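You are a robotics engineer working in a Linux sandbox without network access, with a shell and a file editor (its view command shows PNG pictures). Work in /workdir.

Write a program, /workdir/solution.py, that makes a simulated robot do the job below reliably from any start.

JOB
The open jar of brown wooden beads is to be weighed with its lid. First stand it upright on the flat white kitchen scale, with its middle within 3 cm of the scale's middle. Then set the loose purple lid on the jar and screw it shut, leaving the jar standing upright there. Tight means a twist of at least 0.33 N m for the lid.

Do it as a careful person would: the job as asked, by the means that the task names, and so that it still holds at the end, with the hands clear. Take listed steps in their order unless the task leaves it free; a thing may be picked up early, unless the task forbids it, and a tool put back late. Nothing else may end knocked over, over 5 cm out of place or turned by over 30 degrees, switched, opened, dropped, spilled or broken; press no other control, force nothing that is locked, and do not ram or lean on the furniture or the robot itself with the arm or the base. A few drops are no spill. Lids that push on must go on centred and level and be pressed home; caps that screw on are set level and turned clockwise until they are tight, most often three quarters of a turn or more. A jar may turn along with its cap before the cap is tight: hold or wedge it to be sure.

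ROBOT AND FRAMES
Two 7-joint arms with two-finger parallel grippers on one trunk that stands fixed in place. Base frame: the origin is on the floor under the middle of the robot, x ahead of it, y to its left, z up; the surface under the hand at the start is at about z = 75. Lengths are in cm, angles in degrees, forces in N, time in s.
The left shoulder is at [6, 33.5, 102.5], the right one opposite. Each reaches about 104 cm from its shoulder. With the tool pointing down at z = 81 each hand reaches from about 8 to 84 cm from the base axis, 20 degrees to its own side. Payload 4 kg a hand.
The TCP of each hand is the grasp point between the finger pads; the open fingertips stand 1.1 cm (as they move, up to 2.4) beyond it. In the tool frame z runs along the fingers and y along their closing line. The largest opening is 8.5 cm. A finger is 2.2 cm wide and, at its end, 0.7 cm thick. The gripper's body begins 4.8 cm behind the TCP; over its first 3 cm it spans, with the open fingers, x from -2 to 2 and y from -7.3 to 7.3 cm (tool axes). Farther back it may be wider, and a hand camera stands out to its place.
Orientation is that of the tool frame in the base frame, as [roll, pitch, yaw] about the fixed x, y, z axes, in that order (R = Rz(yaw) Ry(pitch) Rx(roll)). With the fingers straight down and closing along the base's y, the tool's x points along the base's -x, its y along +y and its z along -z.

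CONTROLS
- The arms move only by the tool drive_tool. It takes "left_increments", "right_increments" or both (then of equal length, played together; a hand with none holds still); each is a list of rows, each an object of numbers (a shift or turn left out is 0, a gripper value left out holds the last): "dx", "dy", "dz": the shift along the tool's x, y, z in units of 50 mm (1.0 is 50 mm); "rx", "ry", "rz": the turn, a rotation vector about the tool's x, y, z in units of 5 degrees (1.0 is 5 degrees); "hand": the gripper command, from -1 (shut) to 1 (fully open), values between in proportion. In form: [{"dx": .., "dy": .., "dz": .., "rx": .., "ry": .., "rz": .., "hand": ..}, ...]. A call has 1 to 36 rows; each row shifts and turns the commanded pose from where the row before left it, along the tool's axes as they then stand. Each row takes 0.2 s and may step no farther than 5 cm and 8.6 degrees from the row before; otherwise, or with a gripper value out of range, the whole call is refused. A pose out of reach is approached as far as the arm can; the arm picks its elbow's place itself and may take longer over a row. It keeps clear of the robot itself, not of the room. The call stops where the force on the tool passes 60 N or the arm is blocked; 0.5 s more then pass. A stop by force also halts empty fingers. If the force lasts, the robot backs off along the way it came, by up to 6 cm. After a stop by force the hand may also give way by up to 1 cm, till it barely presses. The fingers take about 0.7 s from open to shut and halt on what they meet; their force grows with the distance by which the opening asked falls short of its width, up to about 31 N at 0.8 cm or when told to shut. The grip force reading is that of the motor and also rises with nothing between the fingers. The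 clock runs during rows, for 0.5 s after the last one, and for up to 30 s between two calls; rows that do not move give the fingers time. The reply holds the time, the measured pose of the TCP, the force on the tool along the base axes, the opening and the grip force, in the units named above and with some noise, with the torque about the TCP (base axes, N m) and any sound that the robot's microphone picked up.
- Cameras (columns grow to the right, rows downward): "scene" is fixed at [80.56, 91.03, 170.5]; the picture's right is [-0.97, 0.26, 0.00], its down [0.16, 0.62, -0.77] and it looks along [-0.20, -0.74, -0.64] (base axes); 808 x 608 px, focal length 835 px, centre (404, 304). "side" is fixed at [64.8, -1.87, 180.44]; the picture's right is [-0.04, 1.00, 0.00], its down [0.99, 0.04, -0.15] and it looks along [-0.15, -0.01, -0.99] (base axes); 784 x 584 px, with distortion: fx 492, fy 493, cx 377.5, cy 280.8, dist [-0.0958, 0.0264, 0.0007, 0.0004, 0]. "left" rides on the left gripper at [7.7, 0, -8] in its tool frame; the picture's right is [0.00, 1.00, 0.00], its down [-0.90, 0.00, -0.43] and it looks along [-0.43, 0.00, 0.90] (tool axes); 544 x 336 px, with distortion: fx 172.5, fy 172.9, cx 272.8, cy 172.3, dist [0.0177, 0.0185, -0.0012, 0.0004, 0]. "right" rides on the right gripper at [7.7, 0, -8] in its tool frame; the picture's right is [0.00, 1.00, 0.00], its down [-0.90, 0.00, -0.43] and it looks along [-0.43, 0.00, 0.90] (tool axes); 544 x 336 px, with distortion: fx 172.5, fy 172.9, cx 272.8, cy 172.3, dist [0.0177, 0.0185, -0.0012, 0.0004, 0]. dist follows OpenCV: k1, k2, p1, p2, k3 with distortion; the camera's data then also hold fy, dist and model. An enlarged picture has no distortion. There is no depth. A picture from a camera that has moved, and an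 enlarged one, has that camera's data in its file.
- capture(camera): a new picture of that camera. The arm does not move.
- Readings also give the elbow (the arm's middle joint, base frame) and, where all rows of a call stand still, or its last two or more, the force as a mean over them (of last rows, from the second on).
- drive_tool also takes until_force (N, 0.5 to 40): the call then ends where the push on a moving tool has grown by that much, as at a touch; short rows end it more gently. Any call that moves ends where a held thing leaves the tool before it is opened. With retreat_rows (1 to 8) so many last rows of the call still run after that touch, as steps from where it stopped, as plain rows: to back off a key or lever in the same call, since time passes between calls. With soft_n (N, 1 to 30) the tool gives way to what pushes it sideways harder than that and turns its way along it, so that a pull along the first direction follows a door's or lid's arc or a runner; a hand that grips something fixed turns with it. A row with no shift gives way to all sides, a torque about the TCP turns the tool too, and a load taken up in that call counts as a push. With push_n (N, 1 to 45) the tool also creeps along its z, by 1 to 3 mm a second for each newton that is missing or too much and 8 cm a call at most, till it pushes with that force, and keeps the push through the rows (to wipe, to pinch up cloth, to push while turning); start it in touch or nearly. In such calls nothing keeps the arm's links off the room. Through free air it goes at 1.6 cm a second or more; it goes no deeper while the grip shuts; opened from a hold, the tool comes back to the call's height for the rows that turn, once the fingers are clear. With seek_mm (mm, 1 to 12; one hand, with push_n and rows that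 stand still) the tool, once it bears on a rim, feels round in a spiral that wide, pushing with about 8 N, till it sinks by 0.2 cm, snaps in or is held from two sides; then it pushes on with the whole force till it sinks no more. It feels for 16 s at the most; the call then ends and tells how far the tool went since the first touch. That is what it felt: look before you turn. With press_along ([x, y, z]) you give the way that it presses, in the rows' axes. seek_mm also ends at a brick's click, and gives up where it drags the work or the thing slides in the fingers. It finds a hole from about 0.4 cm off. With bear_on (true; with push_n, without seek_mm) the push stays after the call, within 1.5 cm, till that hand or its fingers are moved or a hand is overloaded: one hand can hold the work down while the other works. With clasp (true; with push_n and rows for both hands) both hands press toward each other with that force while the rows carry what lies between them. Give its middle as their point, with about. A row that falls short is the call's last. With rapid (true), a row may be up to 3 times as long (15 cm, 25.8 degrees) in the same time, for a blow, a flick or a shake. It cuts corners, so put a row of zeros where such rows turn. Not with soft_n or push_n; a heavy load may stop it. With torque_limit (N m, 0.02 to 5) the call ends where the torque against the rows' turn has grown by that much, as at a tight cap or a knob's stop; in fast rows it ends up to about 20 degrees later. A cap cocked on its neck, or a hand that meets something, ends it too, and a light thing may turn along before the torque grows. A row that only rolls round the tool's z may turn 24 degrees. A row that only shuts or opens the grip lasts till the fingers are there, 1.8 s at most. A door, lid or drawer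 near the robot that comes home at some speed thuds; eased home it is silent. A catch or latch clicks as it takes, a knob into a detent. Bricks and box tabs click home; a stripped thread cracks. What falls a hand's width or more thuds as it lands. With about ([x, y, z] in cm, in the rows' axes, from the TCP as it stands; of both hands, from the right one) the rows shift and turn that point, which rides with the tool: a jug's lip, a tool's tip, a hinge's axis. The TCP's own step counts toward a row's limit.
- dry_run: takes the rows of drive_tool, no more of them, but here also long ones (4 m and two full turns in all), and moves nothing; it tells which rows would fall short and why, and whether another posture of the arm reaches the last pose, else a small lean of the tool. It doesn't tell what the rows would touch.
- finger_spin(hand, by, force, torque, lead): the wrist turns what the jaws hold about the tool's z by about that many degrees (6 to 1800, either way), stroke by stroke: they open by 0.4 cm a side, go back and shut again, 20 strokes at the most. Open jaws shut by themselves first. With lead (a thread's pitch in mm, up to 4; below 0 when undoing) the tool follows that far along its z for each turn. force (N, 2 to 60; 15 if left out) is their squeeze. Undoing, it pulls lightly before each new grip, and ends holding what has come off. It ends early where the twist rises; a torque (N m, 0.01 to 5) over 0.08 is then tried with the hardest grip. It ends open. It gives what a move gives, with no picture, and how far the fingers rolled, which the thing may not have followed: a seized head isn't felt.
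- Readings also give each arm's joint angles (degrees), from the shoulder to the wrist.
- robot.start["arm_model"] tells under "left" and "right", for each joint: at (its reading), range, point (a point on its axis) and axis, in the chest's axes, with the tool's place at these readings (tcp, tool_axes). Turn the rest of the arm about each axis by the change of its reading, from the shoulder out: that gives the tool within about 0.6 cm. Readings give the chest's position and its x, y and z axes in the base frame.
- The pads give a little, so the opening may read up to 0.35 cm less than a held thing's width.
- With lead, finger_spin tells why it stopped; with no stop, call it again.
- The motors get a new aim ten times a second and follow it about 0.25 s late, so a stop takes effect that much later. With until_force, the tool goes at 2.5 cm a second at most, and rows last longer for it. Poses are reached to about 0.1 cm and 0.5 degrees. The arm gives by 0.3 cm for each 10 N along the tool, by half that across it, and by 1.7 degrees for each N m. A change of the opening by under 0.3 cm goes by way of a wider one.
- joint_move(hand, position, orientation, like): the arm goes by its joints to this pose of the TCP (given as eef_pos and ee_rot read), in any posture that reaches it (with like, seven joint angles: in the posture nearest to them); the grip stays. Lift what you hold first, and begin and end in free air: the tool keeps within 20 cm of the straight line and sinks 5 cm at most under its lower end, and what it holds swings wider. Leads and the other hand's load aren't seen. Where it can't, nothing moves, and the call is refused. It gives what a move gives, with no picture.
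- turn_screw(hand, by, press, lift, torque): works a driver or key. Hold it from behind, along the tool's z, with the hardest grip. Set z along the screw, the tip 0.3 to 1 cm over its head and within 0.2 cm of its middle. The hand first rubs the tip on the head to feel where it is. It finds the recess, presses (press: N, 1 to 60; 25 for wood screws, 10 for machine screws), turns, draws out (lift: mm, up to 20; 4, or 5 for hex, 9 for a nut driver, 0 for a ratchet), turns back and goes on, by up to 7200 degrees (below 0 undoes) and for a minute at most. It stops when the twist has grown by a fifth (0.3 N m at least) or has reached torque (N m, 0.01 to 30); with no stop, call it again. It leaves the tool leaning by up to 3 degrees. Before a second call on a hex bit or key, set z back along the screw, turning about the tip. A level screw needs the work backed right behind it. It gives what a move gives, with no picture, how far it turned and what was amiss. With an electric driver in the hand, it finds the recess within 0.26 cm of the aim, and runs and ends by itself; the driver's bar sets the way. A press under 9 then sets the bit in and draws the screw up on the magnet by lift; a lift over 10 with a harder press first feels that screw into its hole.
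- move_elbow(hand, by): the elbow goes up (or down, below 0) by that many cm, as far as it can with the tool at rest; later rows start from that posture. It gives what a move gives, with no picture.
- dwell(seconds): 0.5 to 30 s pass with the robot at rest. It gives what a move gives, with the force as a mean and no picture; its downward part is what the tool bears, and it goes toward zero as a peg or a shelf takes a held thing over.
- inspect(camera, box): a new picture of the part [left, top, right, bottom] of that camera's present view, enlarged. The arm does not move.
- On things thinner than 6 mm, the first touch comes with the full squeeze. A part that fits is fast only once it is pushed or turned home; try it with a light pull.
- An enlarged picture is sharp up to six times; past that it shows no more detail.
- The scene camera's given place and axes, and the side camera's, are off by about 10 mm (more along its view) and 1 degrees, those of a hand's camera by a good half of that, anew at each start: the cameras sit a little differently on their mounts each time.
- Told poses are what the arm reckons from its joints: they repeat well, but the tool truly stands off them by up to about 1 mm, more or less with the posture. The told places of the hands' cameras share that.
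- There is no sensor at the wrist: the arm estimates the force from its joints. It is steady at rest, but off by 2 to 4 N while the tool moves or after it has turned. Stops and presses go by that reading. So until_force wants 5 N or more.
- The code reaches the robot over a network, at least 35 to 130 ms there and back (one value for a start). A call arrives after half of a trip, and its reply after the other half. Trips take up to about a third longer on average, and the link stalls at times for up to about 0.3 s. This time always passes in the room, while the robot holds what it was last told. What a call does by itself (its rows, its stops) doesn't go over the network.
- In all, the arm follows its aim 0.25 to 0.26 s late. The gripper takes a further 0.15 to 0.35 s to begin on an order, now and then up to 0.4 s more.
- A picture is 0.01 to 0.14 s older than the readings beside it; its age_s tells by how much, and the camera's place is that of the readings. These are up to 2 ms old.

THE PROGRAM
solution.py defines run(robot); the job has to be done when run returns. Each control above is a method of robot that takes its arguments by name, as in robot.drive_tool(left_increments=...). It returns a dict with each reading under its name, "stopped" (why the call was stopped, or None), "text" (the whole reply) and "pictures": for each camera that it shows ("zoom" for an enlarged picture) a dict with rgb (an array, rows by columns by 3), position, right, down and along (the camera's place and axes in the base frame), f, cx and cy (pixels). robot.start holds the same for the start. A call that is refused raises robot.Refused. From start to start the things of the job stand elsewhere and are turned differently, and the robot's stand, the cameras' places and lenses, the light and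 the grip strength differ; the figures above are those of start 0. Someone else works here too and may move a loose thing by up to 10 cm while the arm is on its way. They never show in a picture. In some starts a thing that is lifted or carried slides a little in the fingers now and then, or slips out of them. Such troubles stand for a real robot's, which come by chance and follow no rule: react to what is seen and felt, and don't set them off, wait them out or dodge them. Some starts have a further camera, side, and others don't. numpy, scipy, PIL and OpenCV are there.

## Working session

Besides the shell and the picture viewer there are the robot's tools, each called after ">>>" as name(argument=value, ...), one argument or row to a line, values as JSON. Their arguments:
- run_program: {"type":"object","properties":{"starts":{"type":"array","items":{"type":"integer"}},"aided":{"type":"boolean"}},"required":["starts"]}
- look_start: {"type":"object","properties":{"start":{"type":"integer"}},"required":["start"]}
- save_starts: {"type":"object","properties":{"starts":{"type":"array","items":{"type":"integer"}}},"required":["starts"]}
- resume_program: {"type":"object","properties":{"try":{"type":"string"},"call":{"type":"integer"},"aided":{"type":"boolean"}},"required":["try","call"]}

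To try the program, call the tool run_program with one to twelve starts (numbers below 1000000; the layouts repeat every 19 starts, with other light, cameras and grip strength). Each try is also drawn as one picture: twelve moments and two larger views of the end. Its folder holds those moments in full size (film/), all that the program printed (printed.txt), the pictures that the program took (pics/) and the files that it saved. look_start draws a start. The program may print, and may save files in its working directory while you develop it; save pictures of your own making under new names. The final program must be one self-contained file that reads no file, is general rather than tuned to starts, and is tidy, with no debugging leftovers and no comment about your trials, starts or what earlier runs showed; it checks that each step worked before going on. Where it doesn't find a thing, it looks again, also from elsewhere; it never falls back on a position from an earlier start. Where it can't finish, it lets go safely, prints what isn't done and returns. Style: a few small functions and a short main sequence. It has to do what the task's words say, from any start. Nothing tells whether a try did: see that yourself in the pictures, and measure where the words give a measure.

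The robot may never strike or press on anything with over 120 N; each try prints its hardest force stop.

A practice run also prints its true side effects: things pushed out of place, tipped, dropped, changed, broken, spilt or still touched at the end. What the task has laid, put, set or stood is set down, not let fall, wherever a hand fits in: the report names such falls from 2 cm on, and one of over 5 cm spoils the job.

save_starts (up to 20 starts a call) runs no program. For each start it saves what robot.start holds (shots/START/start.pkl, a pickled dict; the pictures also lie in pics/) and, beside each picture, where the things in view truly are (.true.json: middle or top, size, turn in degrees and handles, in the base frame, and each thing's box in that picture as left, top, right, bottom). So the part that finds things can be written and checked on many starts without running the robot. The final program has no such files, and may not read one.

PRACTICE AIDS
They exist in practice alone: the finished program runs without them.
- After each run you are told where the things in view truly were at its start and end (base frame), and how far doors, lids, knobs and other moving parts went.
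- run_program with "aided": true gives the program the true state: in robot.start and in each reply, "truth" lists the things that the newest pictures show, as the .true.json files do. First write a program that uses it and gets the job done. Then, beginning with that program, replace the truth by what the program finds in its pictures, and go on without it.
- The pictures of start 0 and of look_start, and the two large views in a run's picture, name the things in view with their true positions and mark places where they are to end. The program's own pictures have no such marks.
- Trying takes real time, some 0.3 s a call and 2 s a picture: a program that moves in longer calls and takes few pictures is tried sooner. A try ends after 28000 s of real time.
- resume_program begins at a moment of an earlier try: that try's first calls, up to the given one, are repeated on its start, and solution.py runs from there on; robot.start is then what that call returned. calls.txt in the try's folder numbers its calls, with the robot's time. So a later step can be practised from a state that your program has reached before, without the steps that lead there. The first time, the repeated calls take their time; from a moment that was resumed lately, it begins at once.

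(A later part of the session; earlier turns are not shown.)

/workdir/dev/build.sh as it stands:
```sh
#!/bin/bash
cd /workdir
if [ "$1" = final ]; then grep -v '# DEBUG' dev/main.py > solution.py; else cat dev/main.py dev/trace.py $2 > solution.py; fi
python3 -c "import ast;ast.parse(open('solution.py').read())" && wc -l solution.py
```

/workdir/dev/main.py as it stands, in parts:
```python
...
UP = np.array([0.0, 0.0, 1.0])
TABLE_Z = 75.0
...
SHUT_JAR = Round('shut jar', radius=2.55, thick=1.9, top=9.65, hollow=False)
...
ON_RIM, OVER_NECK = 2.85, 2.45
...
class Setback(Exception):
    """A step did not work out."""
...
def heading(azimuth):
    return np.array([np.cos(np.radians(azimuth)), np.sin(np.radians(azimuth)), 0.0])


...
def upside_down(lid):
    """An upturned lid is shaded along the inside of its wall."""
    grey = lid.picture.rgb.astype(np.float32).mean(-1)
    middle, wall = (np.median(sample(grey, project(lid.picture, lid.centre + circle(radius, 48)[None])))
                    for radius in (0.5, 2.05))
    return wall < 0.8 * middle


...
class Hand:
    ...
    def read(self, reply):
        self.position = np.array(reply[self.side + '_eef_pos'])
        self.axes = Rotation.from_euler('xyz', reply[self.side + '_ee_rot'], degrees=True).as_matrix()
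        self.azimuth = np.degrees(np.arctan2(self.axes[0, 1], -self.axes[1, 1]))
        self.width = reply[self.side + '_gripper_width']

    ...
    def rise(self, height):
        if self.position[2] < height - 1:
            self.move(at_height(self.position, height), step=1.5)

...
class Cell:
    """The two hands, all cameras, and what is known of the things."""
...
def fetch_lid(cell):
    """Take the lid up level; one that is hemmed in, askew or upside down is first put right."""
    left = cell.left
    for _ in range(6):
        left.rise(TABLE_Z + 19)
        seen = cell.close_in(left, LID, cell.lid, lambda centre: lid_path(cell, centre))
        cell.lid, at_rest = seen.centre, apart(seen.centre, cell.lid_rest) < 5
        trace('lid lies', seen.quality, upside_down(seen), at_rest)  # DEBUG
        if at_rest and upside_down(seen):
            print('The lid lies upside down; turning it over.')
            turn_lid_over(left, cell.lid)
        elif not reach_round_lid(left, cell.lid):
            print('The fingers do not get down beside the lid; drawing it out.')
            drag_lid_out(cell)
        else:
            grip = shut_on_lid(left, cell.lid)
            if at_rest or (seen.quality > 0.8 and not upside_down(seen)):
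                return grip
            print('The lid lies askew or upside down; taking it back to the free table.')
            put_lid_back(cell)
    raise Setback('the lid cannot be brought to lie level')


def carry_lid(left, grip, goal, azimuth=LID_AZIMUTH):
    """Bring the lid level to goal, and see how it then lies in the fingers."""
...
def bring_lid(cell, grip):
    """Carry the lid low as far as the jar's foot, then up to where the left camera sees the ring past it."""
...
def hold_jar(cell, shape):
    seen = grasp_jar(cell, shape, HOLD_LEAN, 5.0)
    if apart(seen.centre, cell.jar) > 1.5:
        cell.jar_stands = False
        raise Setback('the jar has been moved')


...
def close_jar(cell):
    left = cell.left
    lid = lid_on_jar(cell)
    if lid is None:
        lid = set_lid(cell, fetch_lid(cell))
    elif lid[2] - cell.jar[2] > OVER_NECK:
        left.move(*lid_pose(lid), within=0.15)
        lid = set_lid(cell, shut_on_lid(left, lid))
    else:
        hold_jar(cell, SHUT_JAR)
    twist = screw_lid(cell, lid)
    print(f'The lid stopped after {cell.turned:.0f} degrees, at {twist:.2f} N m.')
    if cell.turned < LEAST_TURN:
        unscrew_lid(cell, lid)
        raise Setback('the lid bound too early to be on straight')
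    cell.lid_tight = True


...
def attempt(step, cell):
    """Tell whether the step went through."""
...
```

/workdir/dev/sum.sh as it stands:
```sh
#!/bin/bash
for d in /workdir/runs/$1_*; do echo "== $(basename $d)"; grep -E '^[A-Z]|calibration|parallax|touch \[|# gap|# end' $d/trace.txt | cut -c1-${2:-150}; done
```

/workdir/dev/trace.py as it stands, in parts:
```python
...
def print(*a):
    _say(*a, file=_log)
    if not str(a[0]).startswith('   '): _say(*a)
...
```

>>> run_program(
  starts=[50,51,52,53],
  aided=true,
)

```text
start 50: the program ran to its end; ended at 438 s after 617 calls; force stops 0; side effects: none; picture: runs/022_start50/film.png
truly, at the start (base frame, cm): bead jar middle [33.3, -10.1, 79.6], turned -49.0 degrees; kitchen scale middle [73.0, 11.0, 75.9], turned -86.0 degrees; winder crank middle [50.3, 29.5, 80.2], turned to 0.0 degrees (shut 0.0, open 360.0); lid middle [48.0, 5.0, 75.7], turned -90.0 degrees; winder spool middle [60.4, 29.5, 80.7], turned to 0.0 degrees (shut 0.0, open 360.0); kitchen scale tare button middle [64.8, 4.9, 76.9], slid to -0.0 (shut 0.0, open 0.2); index card middle [63.0, -10.0, 75.1], turned -85.0 degrees; left bead box latch middle [61.4, -34.2, 75.6], turned to 70.0 degrees (shut 0.0, open 70.0)
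truly, at the end (base frame, cm): bead jar middle [73.4, 10.7, 81.4], turned -100.0 degrees; kitchen scale middle [73.0, 11.0, 75.9], turned -86.0 degrees; lid middle [73.4, 10.7, 86.0], turned -28.0 degrees; kitchen scale tare button middle [64.8, 4.9, 76.9], slid to -0.0 (shut 0.0, open 0.2); index card middle [63.0, -10.0, 75.1], turned -85.0 degrees; rubber stamp middle [78.0, -13.0, 78.9], turned -82.0 degrees; winder spool middle [60.4, 29.5, 80.7], turned to 0.0 degrees (shut 0.0, open 360.0); glue pot switch middle [89.4, -5.0, 77.0], turned to 12.0 degrees (shut 12.0, open -12.0); glue pot middle [96.0, -5.0, 77.8], turned -90.0 degrees; winder crank middle [50.3, 29.5, 80.2], turned to 0.0 degrees (shut 0.0, open 360.0); desk lamp middle [97.6, 24.0, 97.8], turned -78.0 degrees; left bead box latch middle [61.4, -34.2, 75.6], turned to 70.0 degrees (shut 0.0, open 70.0); desk lamp switch middle [105.6, 20.9, 77.2], slid to -0.0 (shut 0.0, open 0.2); ink pad middle [100.0, -26.0, 75.8], turned -90.0 degrees; bead box lid middle [65.7, -41.7, 76.1], turned to 184.0 degrees (shut 0.0, open 184.0)
truly, parts that move: winder crank turns from 0 (shut) to 360 (open) degrees: 0 at the start, 0 to 0 on the way, 0 at the end; winder spool turns from 0 (shut) to 360 (open) degrees: 0 at the start, 0 to 0 on the way, 0 at the end; kitchen scale tare button slides from 0 (shut) to 2 (open) mm: -0 at the start, -0 to -0 on the way, -0 at the end; left bead box latch turns from 0 (shut) to 70 (open) degrees: 70 at the start, 70 to 70 on the way, 70 at the end; right bead box latch turns from 0 (shut) to 70 (open) degrees: 70 at the start, 70 to 70 on the way, 70 at the end; bead box lid turns from 0 (shut) to 184 (open) degrees: 184 at the start, 184 to 184 on the way,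 184 at the end; glue pot switch turns from 12 (shut) to -12 (open) degrees: 12 at the start, 12 to 12 on the way, 12 at the end; desk lamp switch slides from 0 (shut) to 2 (open) mm: -0 at the start, -0 to -0 on the way, -0 at the end
 to be on straight.
The shut jar is not where it was; looking again.
The shut jar is not where it was; looking again.
The shut jar is not where it was; looking again.
The shut jar is not where it was; looking again.
Setback: the shut jar could not be approached.
The shut jar is not where it was; looking again.
The shut jar is not where it was; looking again.
The shut jar is not where it was; looking again.
The shut jar is not where it was; looking again.
Setback: the shut jar could not be approached.
The shut jar is not where it was; looking again.
The shut jar is not where it was; looking again.
The shut jar is not where it was; looking again.
The shut jar is not where it was; looking again.
Setback: the shut jar could not be approached.
The shut jar is not where it was; looking again.
The shut jar is not where it was; looking again.
The shut jar is not where it was; looking again.
The shut jar is not where it was; looking again.
Setback: the shut jar could not be approached.
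The shut jar is not where it was; looking again.
The shut jar is not where it was; looking again.
The shut jar is not where it was; looking again.
The shut jar is not where it was; looking again.
Setback: the shut jar could not be approached.
The shut jar is not where it was; looking again.
The shut jar is not where it was; looking again.
The shut jar is not where it was; looking again.
The shut jar is not where it was; looking again.
Setback: the shut jar could not be approached.
The shut jar is not where it was; looking again.
The shut jar is not where it was; looking again.
The shut jar is not where it was; looking again.
The shut jar is not where it was; looking again.
Setback: the shut jar could not be approached.
The shut jar is not where it was; looking again.
The shut jar is not where it was; looking again.
The shut jar is not where it was; looking again.
The shut jar is not where it was; looking again.
Setback: the shut jar could not be approached.
The shut jar is not where it was; looking again.
The shut jar is not where it was; looking again.
The shut jar is not where it was; looking again.
The shut jar is not where it was; looking again.
Setback: the shut jar could not be approached.
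The shut jar is not where it was; looking again.
The shut jar is not where it was; looking again.
The shut jar is not where it was; looking again.
The shut jar is not where it was; looking again.
Setback: the shut jar could not be approached.
Not done: screwing the lid shut, the final check.

start 51: the program ran to its end; ended at 463 s after 597 calls; force stops 0; side effects: none; picture: runs/022_start51/film.png
truly, at the start (base frame, cm): bead jar middle [39.1, -13.3, 79.6], turned -115.0 degrees; kitchen scale middle [78.0, 6.0, 75.9], turned -86.0 degrees; winder crank middle [55.3, 24.5, 80.2], turned to 0.0 degrees (shut 0.0, open 360.0); lid middle [53.0, 0.0, 75.7], turned -90.0 degrees; winder spool middle [65.4, 24.5, 80.7], turned to 0.0 degrees (shut 0.0, open 360.0); kitchen scale tare button middle [69.8, -0.1, 76.9], slid to -0.0 (shut 0.0, open 0.2)
truly, at the end (base frame, cm): bead jar middle [78.1, 6.1, 81.4], turned -154.0 degrees; kitchen scale middle [78.0, 6.0, 75.9], turned -86.0 degrees; lid middle [78.1, 6.1, 86.0], turned -28.0 degrees; kitchen scale tare button middle [69.8, -0.1, 76.9], slid to -0.0 (shut 0.0, open 0.2); index card middle [68.0, -15.0, 75.1], turned -85.0 degrees; rubber stamp middle [83.0, -18.0, 78.9], turned -82.0 degrees; winder spool middle [65.4, 24.5, 80.7], turned to 0.0 degrees (shut 0.0, open 360.0); glue pot switch middle [94.4, -10.0, 77.0], turned to 12.0 degrees (shut 12.0, open -12.0); winder crank middle [55.3, 24.5, 80.2], turned to 0.0 degrees (shut 0.0, open 360.0); glue pot middle [101.0, -10.0, 77.8], turned -90.0 degrees; desk lamp middle [102.6, 19.0, 97.8], turned -78.0 degrees; left bead box latch middle [66.4, -39.2, 75.6], turned to 70.0 degrees (shut 0.0, open 70.0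); desk lamp switch middle [110.6, 15.9, 77.2], slid to -0.0 (shut 0.0, open 0.2); ink pad middle [105.0, -31.0, 75.8], turned -90.0 degrees
truly, parts that move: winder crank turns from 0 (shut) to 360 (open) degrees: 0 at the start, 0 to 0 on the way, 0 at the end; winder spool turns from 0 (shut) to 360 (open) degrees: 0 at the start, 0 to 0 on the way, 0 at the end; kitchen scale tare button slides from 0 (shut) to 2 (open) mm: -0 at the start, -0 to -0 on the way, -0 at the end; left bead box latch turns from 0 (shut) to 70 (open) degrees: 70 at the start, 70 to 70 on the way, 70 at the end; bead box lid turns from 0 (shut) to 184 (open) degrees: 184 at the start, 184 to 184 on the way, 184 at the end; right bead box latch turns from 0 (shut) to 70 (open) degrees: 70 at the start, 70 to 70 on the way, 70 at the end; glue pot switch turns from 12 (shut) to -12 (open) degrees: 12 at the start, 12 to 12 on the way, 12 at the end; desk lamp switch slides from 0 (shut) to 2 (open) mm: -0 at the start, -0 to -0 on the way, -0 at the end
ar slid down onto the table.
The jar stands 0.5 cm from the middle of the scale.
INJECT lid belief [-4.98 -3.79  0.  ]
The lid is not where it was; looking again.
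The lid stopped after 279 degrees, at 0.59 N m.
Setback: the lid bound too early to be on straight.
The shut jar is not where it was; looking again.
The shut jar is not where it was; looking again.
The shut jar is not where it was; looking again.
The shut jar is not where it was; looking again.
Setback: the shut jar could not be approached.
The shut jar is not where it was; looking again.
The shut jar is not where it was; looking again.
The shut jar is not where it was; looking again.
The shut jar is not where it was; looking again.
Setback: the shut jar could not be approached.
The shut jar is not where it was; looking again.
The shut jar is not where it was; looking again.
The shut jar is not where it was; looking again.
The shut jar is not where it was; looking again.
Setback: the shut jar could not be approached.
The shut jar is not where it was; looking again.
The shut jar is not where it was; looking again.
The shut jar is not where it was; looking again.
The shut jar is not where it was; looking again.
Setback: the shut jar could not be approached.
The shut jar is not where it was; looking again.
The shut jar is not where it was; looking again.
The shut jar is not where it was; looking again.
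The shut jar is not where it was; looking again.
Setback: the shut jar could not be approached.
The shut jar is not where it was; looking again.
The shut jar is not where it was; looking again.
The shut jar is not where it was; looking again.
The shut jar is not where it was; looking again.
Setback: the shut jar could not be approached.
The shut jar is not where it was; looking again.
The shut jar is not where it was; looking again.
The shut jar is not where it was; looking again.
The shut jar is not where it was; looking again.
Setback: the shut jar could not be approached.
The shut jar is not where it was; looking again.
The shut jar is not where it was; looking again.
The shut jar is not where it was; looking again.
The shut jar is not where it was; looking again.
Setback: the shut jar could not be approached.
The shut jar is not where it was; looking again.
The shut jar is not where it was; looking again.
The shut jar is not where it was; looking again.
The shut jar is not where it was; looking again.
Setback: the shut jar could not be approached.
Not done: screwing the lid shut, the final check.

start 52: the program ran to its end; ended at 463 s after 602 calls; force stops 0; side effects: none; picture: runs/022_start52/film.png
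truly, at the start (base frame, cm): bead jar middle [52.1, -7.6, 79.6], turned -102.0 degrees; kitchen scale middle [78.0, 11.0, 75.9], turned -86.0 degrees; winder crank middle [55.3, 29.5, 80.2], turned to 0.0 degrees (shut 0.0, open 360.0); lid middle [53.0, 5.0, 75.7], turned -90.0 degrees; winder spool middle [65.4, 29.5, 80.7], turned to 0.0 degrees (shut 0.0, open 360.0)
truly, at the end (base frame, cm): bead jar middle [78.4, 10.6, 81.4], turned -100.0 degrees; kitchen scale middle [78.0, 11.0, 75.9], turned -86.0 degrees; lid middle [78.5, 10.7, 86.0], turned -12.0 degrees; kitchen scale tare button middle [69.8, 4.9, 76.9], slid to -0.0 (shut 0.0, open 0.2); index card middle [68.0, -10.0, 75.1], turned -85.0 degrees; rubber stamp middle [83.0, -13.0, 78.9], turned -82.0 degrees; winder spool middle [65.4, 29.5, 80.7], turned to 0.0 degrees (shut 0.0, open 360.0); glue pot switch middle [94.4, -5.0, 77.0], turned to 12.0 degrees (shut 12.0, open -12.0); glue pot middle [101.0, -5.0, 77.8], turned -90.0 degrees; winder crank middle [55.3, 29.5, 80.2], turned to 0.0 degrees (shut 0.0, open 360.0); desk lamp middle [102.6, 24.0, 97.8], turned -78.0 degrees; left bead box latch middle [66.4, -34.2, 75.6], turned to 70.0 degrees (shut 0.0, open 70.0); desk lamp switch middle [110.6, 20.9, 77.2], slid to -0.0 (shut 0.0, open 0.2); ink pad middle [105.0, -26.0, 75.8], turned -90.0 degrees; bead box lid middle [70.7, -41.7, 76.1], turned to 184.0 degrees (shut 0.0, open 184.0)
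truly, parts that move: winder crank turns from 0 (shut) to 360 (open) degrees: 0 at the start, 0 to 0 on the way, 0 at the end; winder spool turns from 0 (shut) to 360 (open) degrees: 0 at the start, 0 to 0 on the way, 0 at the end; kitchen scale tare button slides from 0 (shut) to 2 (open) mm: -0 at the start, -0 to -0 on the way, -0 at the end; left bead box latch turns from 0 (shut) to 70 (open) degrees: 70 at the start, 70 to 70 on the way, 70 at the end; right bead box latch turns from 0 (shut) to 70 (open) degrees: 70 at the start, 70 to 70 on the way, 70 at the end; bead box lid turns from 0 (shut) to 184 (open) degrees: 184 at the start, 184 to 184 on the way, 184 at the end; glue pot switch turns from 12 (shut) to -12 (open) degrees: 12 at the start, 12 to 12 on the way, 12 at the end; desk lamp switch slides from 0 (shut) to 2 (open) mm: -0 at the start, -0 to -0 on the way, -0 at the end
 to be on straight.
The shut jar is not where it was; looking again.
The shut jar is not where it was; looking again.
The shut jar is not where it was; looking again.
The shut jar is not where it was; looking again.
Setback: the shut jar could not be approached.
The shut jar is not where it was; looking again.
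The shut jar is not where it was; looking again.
The shut jar is not where it was; looking again.
The shut jar is not where it was; looking again.
Setback: the shut jar could not be approached.
The shut jar is not where it was; looking again.
The shut jar is not where it was; looking again.
The shut jar is not where it was; looking again.
The shut jar is not where it was; looking again.
Setback: the shut jar could not be approached.
The shut jar is not where it was; looking again.
The shut jar is not where it was; looking again.
The shut jar is not where it was; looking again.
The shut jar is not where it was; looking again.
Setback: the shut jar could not be approached.
The shut jar is not where it was; looking again.
The shut jar is not where it was; looking again.
The shut jar is not where it was; looking again.
The shut jar is not where it was; looking again.
Setback: the shut jar could not be approached.
The shut jar is not where it was; looking again.
The shut jar is not where it was; looking again.
The shut jar is not where it was; looking again.
The shut jar is not where it was; looking again.
Setback: the shut jar could not be approached.
The shut jar is not where it was; looking again.
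The shut jar is not where it was; looking again.
The shut jar is not where it was; looking again.
The shut jar is not where it was; looking again.
Setback: the shut jar could not be approached.
The shut jar is not where it was; looking again.
The shut jar is not where it was; looking again.
The shut jar is not where it was; looking again.
The shut jar is not where it was; looking again.
Setback: the shut jar could not be approached.
The shut jar is not where it was; looking again.
The shut jar is not where it was; looking again.
The shut jar is not where it was; looking again.
The shut jar is not where it was; looking again.
Setback: the shut jar could not be approached.
The shut jar is not where it was; looking again.
The shut jar is not where it was; looking again.
The shut jar is not where it was; looking again.
The shut jar is not where it was; looking again.
Setback: the shut jar could not be approached.
Not done: screwing the lid shut, the final check.

start 53: the program ran to its end; ended at 503 s after 637 calls; force stops 0; side effects: none; picture: runs/022_start53/film.png
truly, at the start (base frame, cm): bead jar middle [55.2, -37.3, 79.6], turned -118.0 degrees; kitchen scale middle [83.0, 6.0, 75.9], turned -86.0 degrees; right bead box latch middle [67.2, -48.4, 75.6], turned to 70.0 degrees (shut 0.0, open 70.0); left bead box latch middle [71.4, -39.2, 75.6], turned to 70.0 degrees (shut 0.0, open 70.0); lid middle [58.0, 0.0, 75.7], turned -90.0 degrees
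truly, at the end (base frame, cm): bead jar middle [83.2, 6.1, 81.4], turned -130.0 degrees; kitchen scale middle [83.0, 6.0, 75.9], turned -86.0 degrees; lid middle [83.2, 6.1, 86.0], turned -62.0 degrees; kitchen scale tare button middle [74.8, -0.1, 76.9], slid to -0.0 (shut 0.0, open 0.2); index card middle [73.0, -15.0, 75.1], turned -85.0 degrees; rubber stamp middle [88.0, -18.0, 78.9], turned -82.0 degrees; winder spool middle [70.4, 24.5, 80.7], turned to 0.0 degrees (shut 0.0, open 360.0); glue pot switch middle [99.4, -10.0, 77.0], turned to 12.0 degrees (shut 12.0, open -12.0); winder crank middle [60.3, 24.5, 80.2], turned to 0.0 degrees (shut 0.0, open 360.0); glue pot middle [106.0, -10.0, 77.8], turned -90.0 degrees; desk lamp middle [107.6, 19.0, 97.8], turned -78.0 degrees; left bead box latch middle [71.4, -39.2, 75.6], turned to 70.0 degrees (shut 0.0, open 70.0); desk lamp switch middle [115.6, 15.9, 77.2], slid to -0.0 (shut 0.0, open 0.2); ink pad middle [110.0, -31.0, 75.8], turned -90.0 degrees; bead box lid middle [75.7, -46.7, 76.1], turned to 184.0 degrees (shut 0.0, open 184.0)
truly, parts that move: right bead box latch turns from 0 (shut) to 70 (open) degrees: 70 at the start, 70 to 70 on the way, 70 at the end; left bead box latch turns from 0 (shut) to 70 (open) degrees: 70 at the start, 70 to 70 on the way, 70 at the end; winder crank turns from 0 (shut) to 360 (open) degrees: 0 at the start, 0 to 0 on the way, 0 at the end; winder spool turns from 0 (shut) to 360 (open) degrees: 0 at the start, 0 to 0 on the way, 0 at the end; kitchen scale tare button slides from 0 (shut) to 2 (open) mm: -0 at the start, -0 to -0 on the way, -0 at the end; bead box lid turns from 0 (shut) to 184 (open) degrees: 184 at the start, 184 to 184 on the way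, 184 at the end; glue pot switch turns from 12 (shut) to -12 (open) degrees: 12 at the start, 12 to 12 on the way, 12 at the end; desk lamp switch slides from 0 (shut) to 2 (open) mm: -0 at the start, -0 to -0 on the way, -0 at the end
 to be on straight.
The shut jar is not where it was; looking again.
The shut jar is not where it was; looking again.
The shut jar is not where it was; looking again.
The shut jar is not where it was; looking again.
Setback: the shut jar could not be approached.
The shut jar is not where it was; looking again.
The shut jar is not where it was; looking again.
The shut jar is not where it was; looking again.
The shut jar is not where it was; looking again.
Setback: the shut jar could not be approached.
The shut jar is not where it was; looking again.
The shut jar is not where it was; looking again.
The shut jar is not where it was; looking again.
The shut jar is not where it was; looking again.
Setback: the shut jar could not be approached.
The shut jar is not where it was; looking again.
The shut jar is not where it was; looking again.
The shut jar is not where it was; looking again.
The shut jar is not where it was; looking again.
Setback: the shut jar could not be approached.
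The shut jar is not where it was; looking again.
The shut jar is not where it was; looking again.
The shut jar is not where it was; looking again.
The shut jar is not where it was; looking again.
Setback: the shut jar could not be approached.
The shut jar is not where it was; looking again.
The shut jar is not where it was; looking again.
The shut jar is not where it was; looking again.
The shut jar is not where it was; looking again.
Setback: the shut jar could not be approached.
The shut jar is not where it was; looking again.
The shut jar is not where it was; looking again.
The shut jar is not where it was; looking again.
The shut jar is not where it was; looking again.
Setback: the shut jar could not be approached.
The shut jar is not where it was; looking again.
The shut jar is not where it was; looking again.
The shut jar is not where it was; looking again.
The shut jar is not where it was; looking again.
Setback: the shut jar could not be approached.
The shut jar is not where it was; looking again.
The shut jar is not where it was; looking again.
The shut jar is not where it was; looking again.
The shut jar is not where it was; looking again.
Setback: the shut jar could not be approached.
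The shut jar is not where it was; looking again.
The shut jar is not where it was; looking again.
The shut jar is not where it was; looking again.
The shut jar is not where it was; looking again.
Setback: the shut jar could not be approached.
Not done: screwing the lid shut, the final check.
```

```bash
cd /workdir; grep -n -A40 'bound too early' runs/022_start51/trace.txt | cut -c1-220 | head -70; dev/sum.sh 022 | grep -v 'shut jar' | head -70
```

```text
383:Setback: the lid bound too early to be on straight.
384-      t348 l [77.5   6.39 87.67] az -22.0 lean 35.0 w 7.03 0.0 F [-0.7, 1.1, -0.1] q [5, 54, -30, 72, 47, 29, -31]  
385-      t350 l [77.57  6.44 95.99] az -22.0 lean 35.0 w 7.03 0.1 F [-1.0, 0.5, -1.3] q [4, 49, -36, 66, 42, 40, -24]  
386-      t351 r [77.9   5.6  81.95] az 65.0 lean 79.7 w 8.52 0.0 F [0.1, 0.4, 0.3] q [12, 76, 4, 66, 64, -63, -36]  
387-      t353 r [74.6  -1.55 83.36] az 65.0 lean 79.7 w 8.52 0.0 F [0.4, 1.7, 1.0] q [7, 71, 5, 78, 67, -70, -31]  
388-      t355 r [ 70.36 -10.58  92.3 ] az 65.0 lean 79.7 w 8.52 0.0 F [1.8, 0.2, 0.0] q [-1, 58, 9, 91, 75, -77, -32]  
389-      t356 l [77.56  6.44 95.97] az -22.0 lean 35.0 w 7.03 0.0 F [-0.2, 0.8, 0.1] q [4, 49, -36, 66, 42, 40, -24]  
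390-      t357 l [77.53  6.33 90.99] az -22.0 lean 34.9 w 7.03 0.1 F [-0.7, 1.3, 0.3] q [4, 52, -34, 70, 45, 34, -28]  
391-    look61 left lid guess [78.07  6.2  87.39] -> [78.13  6.23 86.46] q1.00 tilt 0.0 TRUE [78.1  6.1 86.7] tilt 0
392-      t358 r [72.67 -5.29 93.99] az 65.1 lean 80.2 w 8.52 0.0 F [0.2, 0.4, -0.6] q [4, 58, 6, 87, 72, -72, -36]  
393-    look62 right shut jar guess [78.07  6.2  86.32] -> [78.02  5.92 86.92] q0.10 tilt 0.0 TRUE [78.1   6.1  86.45] tilt 0
394-The shut jar is not where it was; looking again.
395-    look63 right shut jar guess [78.25  6.75 85.55] -> [78.02  5.92 86.91] q0.10 tilt 0.0 TRUE [78.1   6.1  86.45] tilt 0
396-    look64 right shut jar guess [70.75 12.75 85.55] -> [70.37 16.34 81.88] q0.28 tilt 0.0 TRUE [78.1   6.1  86.45] tilt 0
397-    look65 right shut jar guess [90.   -8.75 85.55] -> [90.66 -9.04 85.72] q0.18 tilt 0.0 TRUE [78.1   6.1  86.45] tilt 0
398-    look66 left shut jar guess [78.    6.25 85.55] -> [78.13  6.23 86.47] q1.00 tilt 0.0 TRUE [78.1   6.1  86.45] tilt 0
399-      t360 r [72.78 -5.27 93.86] az 65.2 lean 79.7 w 8.52 0.0 F [-0.2, 0.7, -0.6] q [4, 58, 7, 86, 72, -72, -37]  
400-    look67 right shut jar guess [78.13  6.23 86.47] -> [78.02  5.93 86.89] q0.10 tilt 0.0 TRUE [78.1   6.1  86.45] tilt 0
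401-The shut jar is not where it was; looking again.
402-    look68 right shut jar guess [71.   12.75 85.55] -> [70.42 16.19 82.02] q0.22 tilt 0.0 TRUE [78.1   6.1  86.45] tilt 0
403-    look69 right shut jar guess [78.25  6.75 85.55] -> [78.02  5.92 86.91] q0.10 tilt 0.0 TRUE [78.1   6.1  86.45] tilt 0
404-    look70 right shut jar guess [90.   -8.75 85.55] -> [89.98 -9.19 86.41] q0.14 tilt 0.0 TRUE [78.1   6.1  86.45] tilt 0
405-    look71 left shut jar guess [78.    6.25 85.55] -> [78.13  6.23 86.47] q1.00 tilt 0.0 TRUE [78.1   6.1  86.45] tilt 0
406-      t362 r [72.75 -5.24 93.95] az 64.6 lean 80.2 w 8.52 0.0 F [0.2, 0.2, -0.8] q [4, 58, 6, 87, 72, -72, -36]  
407-    look72 right shut jar guess [78.13  6.23 86.47] -> [78.03  5.91 86.92] q0.11 tilt 0.0 TRUE [78.1   6.1  86.45] tilt 0
408-The shut jar is not where it was; looking again.
409-    look73 right shut jar guess [78.5   6.75 85.55] -> [78.03  5.91 86.92] q0.10 tilt 0.0 TRUE [78.1   6.1  86.45] tilt 0
410-    look74 right shut jar guess [71.   12.75 85.55] -> [70.43 15.99 82.23] q0.23 tilt 0.0 TRUE [78.1   6.1  86.45] tilt 0
411-    look75 right shut jar guess [90.   -8.75 85.55] -> [90.26 -9.12 86.15] q0.19 tilt 0.0 TRUE [78.1   6.1  86.45] tilt 0
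412-    look76 left shut jar guess [78.    6.25 85.55] -> [78.13  6.23 86.48] q1.00 tilt 0.0 TRUE [78.1   6.1  86.45] tilt 0
413-      t364 r [72.78 -5.27 93.85] az 65.2 lean 80.2 w 8.52 0.0 F [0.4, 0.6, 0.2] q [4, 58, 6, 87, 72, -72, -36]  
414-    look77 right shut jar guess [78.13  6.23 86.48] -> [78.02  5.94 86.94] q0.11 tilt 0.0 TRUE [78.1   6.1  86.45] tilt 0
415-The shut jar is not where it was; looking again.
416-    look78 right shut jar guess [78.25  6.75 85.55] -> [78.03  5.92 86.93] q0.10 tilt 0.0 TRUE [78.1   6.1  86.45] tilt 0
417-    look79 right shut jar guess [71.   12.75 85.55] -> [70.47 16.59 81.67] q0.22 tilt 0.0 TRUE [78.1   6.1  86.45] tilt 0
418-    look80 right shut jar guess [90.   -8.75 85.55] -> [90.78 -9.   85.63] q0.17 tilt 0.0 TRUE [78.1   6.1  86.45] tilt 0
419-    look81 left shut jar guess [78.    6.25 85.55] -> [78.13  6.23 86.48] q1.00 tilt 0.0 TRUE [78.1   6.1  86.45] tilt 0
420-Setback: the shut jar could not be approached.
421-      t366 l [77.54  6.35 90.98] az -22.0 lean 34.9 w 7.03 0.1 F [-0.1, 0.6, -2.0] q [4, 52, -34, 70, 45, 34, -28]  
422-      t367 l [77.56  6.41 96.02] az -22.0 lean 34.8 w 7.03 0.0 F [-0.4, 0.7, 0.5] q [3, 49, -37, 66, 42, 40, -24]  
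423-      t368 l [77.56  6.4  96.01] az -22.0 lean 34.9 w 7.03 0.0 F [-0.8, 0.8, 0.2] q [3, 49, -37, 66, 42, 40, -24]  
== 022_start50
INJECT jar belief [-3.48  4.55  0.  ]
Setback: the jar is not where it was.
   # calibration [-0.4   0.2   0.47] [-0.34 -0.61  0.04] [ 33.34 -10.15  82.9 ] [ 0.01  0.02 -0.02 -0.02 -0.   -0.01 -0.01 -0.    0.02  0.01 -0.02  0.
The jar stands 0.3 cm from the middle of the scale.
   # calibration [-0.34 -0.59  0.61] [-0.3  -0.16 -0.03] [73.6  10.85 84.49] [ 0.03 -0.02  0.02 -0.01  0.02 -0.    0.01  0.01 -0.01 -0.01 -0.01  0.01 
   # parallax [-0.05  0.02  0.07]
INJECT lid belief [-8.28 -0.46  0.  ]
The lid is not where it was; looking again.
   # touch [ 0.05 -0.07 -0.49]
   # gap [0.   0.05 2.  ] [0.01 0.02 1.98]
The lid stopped after 280 degrees, at 0.83 N m.
Setback: the lid bound too early to be on straight.
Not done: screwing the lid shut, the final check.
== 022_start51
INJECT jar belief [-8.75 -3.25  0.  ]
Setback: the jar is not where it was.
   # calibration [ 0.59 -0.4   0.1 ] [ 0.43  0.1  -0.06] [ 39.1  -13.23  82.9 ] [ 0.01 -0.   -0.01  0.   -0.01  0.01 -0.02  0.01  0.    0.    0.   -0.
Setback: the jar slid down onto the table.
The jar stands 0.5 cm from the middle of the scale.
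   # calibration [-0.06  0.66 -0.51] [ 0.41 -0.29 -0.13] [78.13  6.16 84.44] [ 0.02 -0.02 -0.07  0.02  0.01 -0.01 -0.   -0.02  0.04 -0.02  0.01  0.05 
   # parallax [-0.05  0.05  0.05]
INJECT lid belief [-4.98 -3.79  0.  ]
The lid is not where it was; looking again.
   # touch [ 0.03  0.01 -0.46]
   # gap [ 0.06 -0.03  1.99] [ 0.06 -0.    1.99]
The lid stopped after 279 degrees, at 0.59 N m.
Setback: the lid bound too early to be on straight.
Not done: screwing the lid shut, the final check.
== 022_start52
INJECT jar belief [ 5.47 -6.91  0.  ]
Setback: the jar is not where it was.
   # calibration [-0.01 -0.64  0.16] [ 0.27 -0.36  0.02] [52.15 -7.59 82.79] [ 0.01  0.01  0.   -0.02 -0.01  0.01 -0.   -0.    0.02  0.    0.   -0.03]
The jar stands 0.4 cm from the middle of the scale.
   # calibration [-0.11 -0.03  0.86] [ 0.59 -0.73 -0.06] [78.53 10.76 84.42] [ 0.05 -0.04 -0.07 -0.02 -0.02 -0.07 -0.02 -0.02  0.05  0.01  0.    0.05 
   # parallax [-0.06  0.07  0.12]
INJECT lid belief [-4.11 -3.87  0.  ]
The lid is not where it was; looking again.
   # touch [ 0.09 -0.1  -0.52]
   # gap [-0.01 -0.01  1.91] [ 0.01 -0.    1.91]
The lid stopped after 269 degrees, at 0.59 N m.
Setback: the lid bound too early to be on straight.
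Not done: screwing the lid shut, the final check.
== 022_start53
INJECT jar belief [-0.03 -8.57  0.  ]
Setback: the jar is not where it was.
   # calibration [ 0.26  0.08 -0.24] [ 0.05  0.2  -0.03] [ 55.22 -37.24  82.89] [-0.    0.   -0.02 -0.01 -0.01  0.01  0.01 -0.01  0.03  0.    0.01 -0.
The jar stands 0.4 cm from the middle of the scale.
   # calibration [ 0.   -0.04 -0.41] [-0.02 -0.04 -0.07] [83.16  6.29 84.47] [ 0.01 -0.01 -0.05  0.03  0.02 -0.02  0.01 -0.01  0.05 -0.03 -0.    0.02 
   # parallax [-0.05  0.04 -0.02]
INJECT lid belief [-4.01 -8.32  0.  ]
The lid is not where it was; looking again.
   # touch [ 0.02  0.03 -0.35]
   # gap [-0.03 -0.01  2.06] [-0.02 -0.03  2.07]
The lid stopped after 286 degrees, at 0.71 N m.
Setback: the lid bound too early to be on straight.
Not done: screwing the lid shut, the final check.
```

```bash
cd /workdir; cat dev/looks.py; python3 dev/looks.py runs/022_start51 62; python3 dev/looks.py runs/022_start50 62 63; ls pics/v.png;  grep -h -m1 -A0 'right shut jar' runs/022_*/trace.txt
```

```text
"""python3 dev/looks.py runs/XXX 5 12 13 ... -> pics/v.png with the fitted outlines"""
import sys,pickle; sys.path.insert(0,'/workdir/dev')
from main import *
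from PIL import Image
d=sys.argv[1]; ns=[int(a) for a in sys.argv[2:]]
c=3; W=Image.new('RGB',(544*c,336*((len(ns)+c-1)//c)))
for i,n in enumerate(ns):
    L=pickle.load(open(f'{d}/look_{n:03d}.pkl','rb')); pic=remounted(as_picture(L['pic']),L['error']); sh=Round(*L['shape'])
    im=np.ascontiguousarray(pic.rgb.copy())
    if L['fits']:
        ce,ax,q=max(L['fits'],key=lambda f:f[2])
        rv=np.cross(UP,ax); rv=rv/max(1e-9,np.linalg.norm(rv))*np.arccos(min(1,ax[2]))
        for p in silhouette(pic,sh,np.r_[ce,rv[:2]],circle(1,30)[:,:2]): cv2.circle(im,(int(round(p[0])),int(round(p[1]))),1,(0,255,0),-1)
    cv2.putText(im,'%d %s'%(n,L['camera']),(5,20),0,.6,(255,0,0),2)
    im=Image.fromarray(im); im.thumbnail((544,336)); W.paste(im,((i%c)*544,(i//c)*336))
W.save('/workdir/pics/v.png')
pics/v.png
    look55 right shut jar guess [73.57 10.84 86.36] -> [73.45 10.57 86.57] q0.26 tilt 0.0 TRUE [73.4  10.7  86.45] tilt 0
--
    look62 right shut jar guess [78.07  6.2  86.32] -> [78.02  5.92 86.92] q0.10 tilt 0.0 TRUE [78.1   6.1  86.45] tilt 0
--
    look51 right shut jar guess [78.48 10.81 86.42] -> [78.45 10.41 86.78] q0.16 tilt 0.0 TRUE [78.4  10.6  86.45] tilt 0
--
    look63 right shut jar guess [83.13  6.28 86.25] -> [83.06  5.83 87.01] q0.15 tilt 0.0 TRUE [83.2   6.1  86.45] tilt 0
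```

```bash
cd /workdir; python3 dev/looks.py runs/022_start51 61 62 66
```

```text
(no output)
```

View /workdir/pics/v.png

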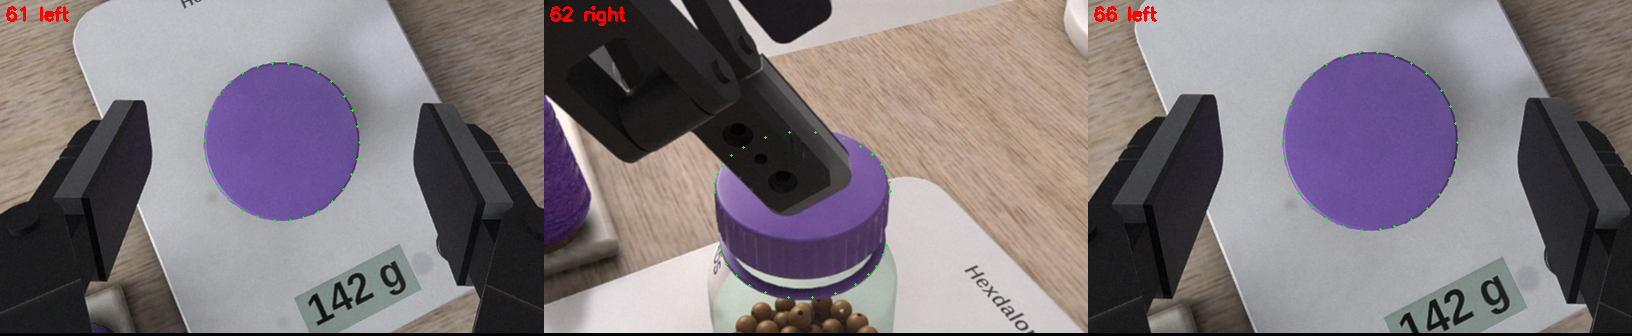

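```bash
cd /workdir; cp dev/main.py dev/main_v5.py; python3 - <<'EOF'
s=open('dev/main.py').read()
s=s.replace("""    else:
        hold_jar(cell, SHUT_JAR)
""","""    else:
        left.rise(TABLE_Z + 27)
        hold_jar(cell, SHUT_JAR)
""")
s=s.replace("seen.quality > 0.8 and not upside_down(seen)","seen.quality > 0.83 and not upside_down(seen)")
open('dev/main.py','w').write(s)
EOF
cat > dev/inj_bind.py <<'EOF'

# practice only: leave the lid on the rim once, and pretend one early bind
_state = {}
_screw, _run, _set = screw_lid, run, set_lid
def set_lid(cell, grip):
    if not _state.get('rim'):
        _state['rim'] = True
        left = cell.left
        grip = bring_lid(cell, grip)
        off = heading(_state['rng'].uniform(0, 360)) * _state['rng'].uniform(0.25, 1.0)
        print('INJECT lid on rim', off)
        aim = cell.jar + off + ON_RIM * UP
        grip = carry_lid(left, grip, aim + 1.3 * UP)
        grip = carry_lid(left, grip, aim + 0.4 * UP)
        left.grip(5.8)
        left.grip(7.0)
        raise Setback('injected')
    return _set(cell, grip)
def screw_lid(cell, lid):
    global LEAST_TURN
    LEAST_TURN = 180 if _state.get('screwed') else 400
    _state['screwed'] = True
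    return _screw(cell, lid)
def run(robot):
    _state['rng'] = np.random.default_rng(int(robot.start['pictures']['left']['rgb'].sum()))
    cell = Cell(robot)
    for _ in range(5):
        if attempt(do_rest, cell):
            return
        attempt(clear_hands, cell)
    print('GAVE UP')
EOF
dev/build.sh debug dev/inj_bind.py
```

```text
887 solution.py
```

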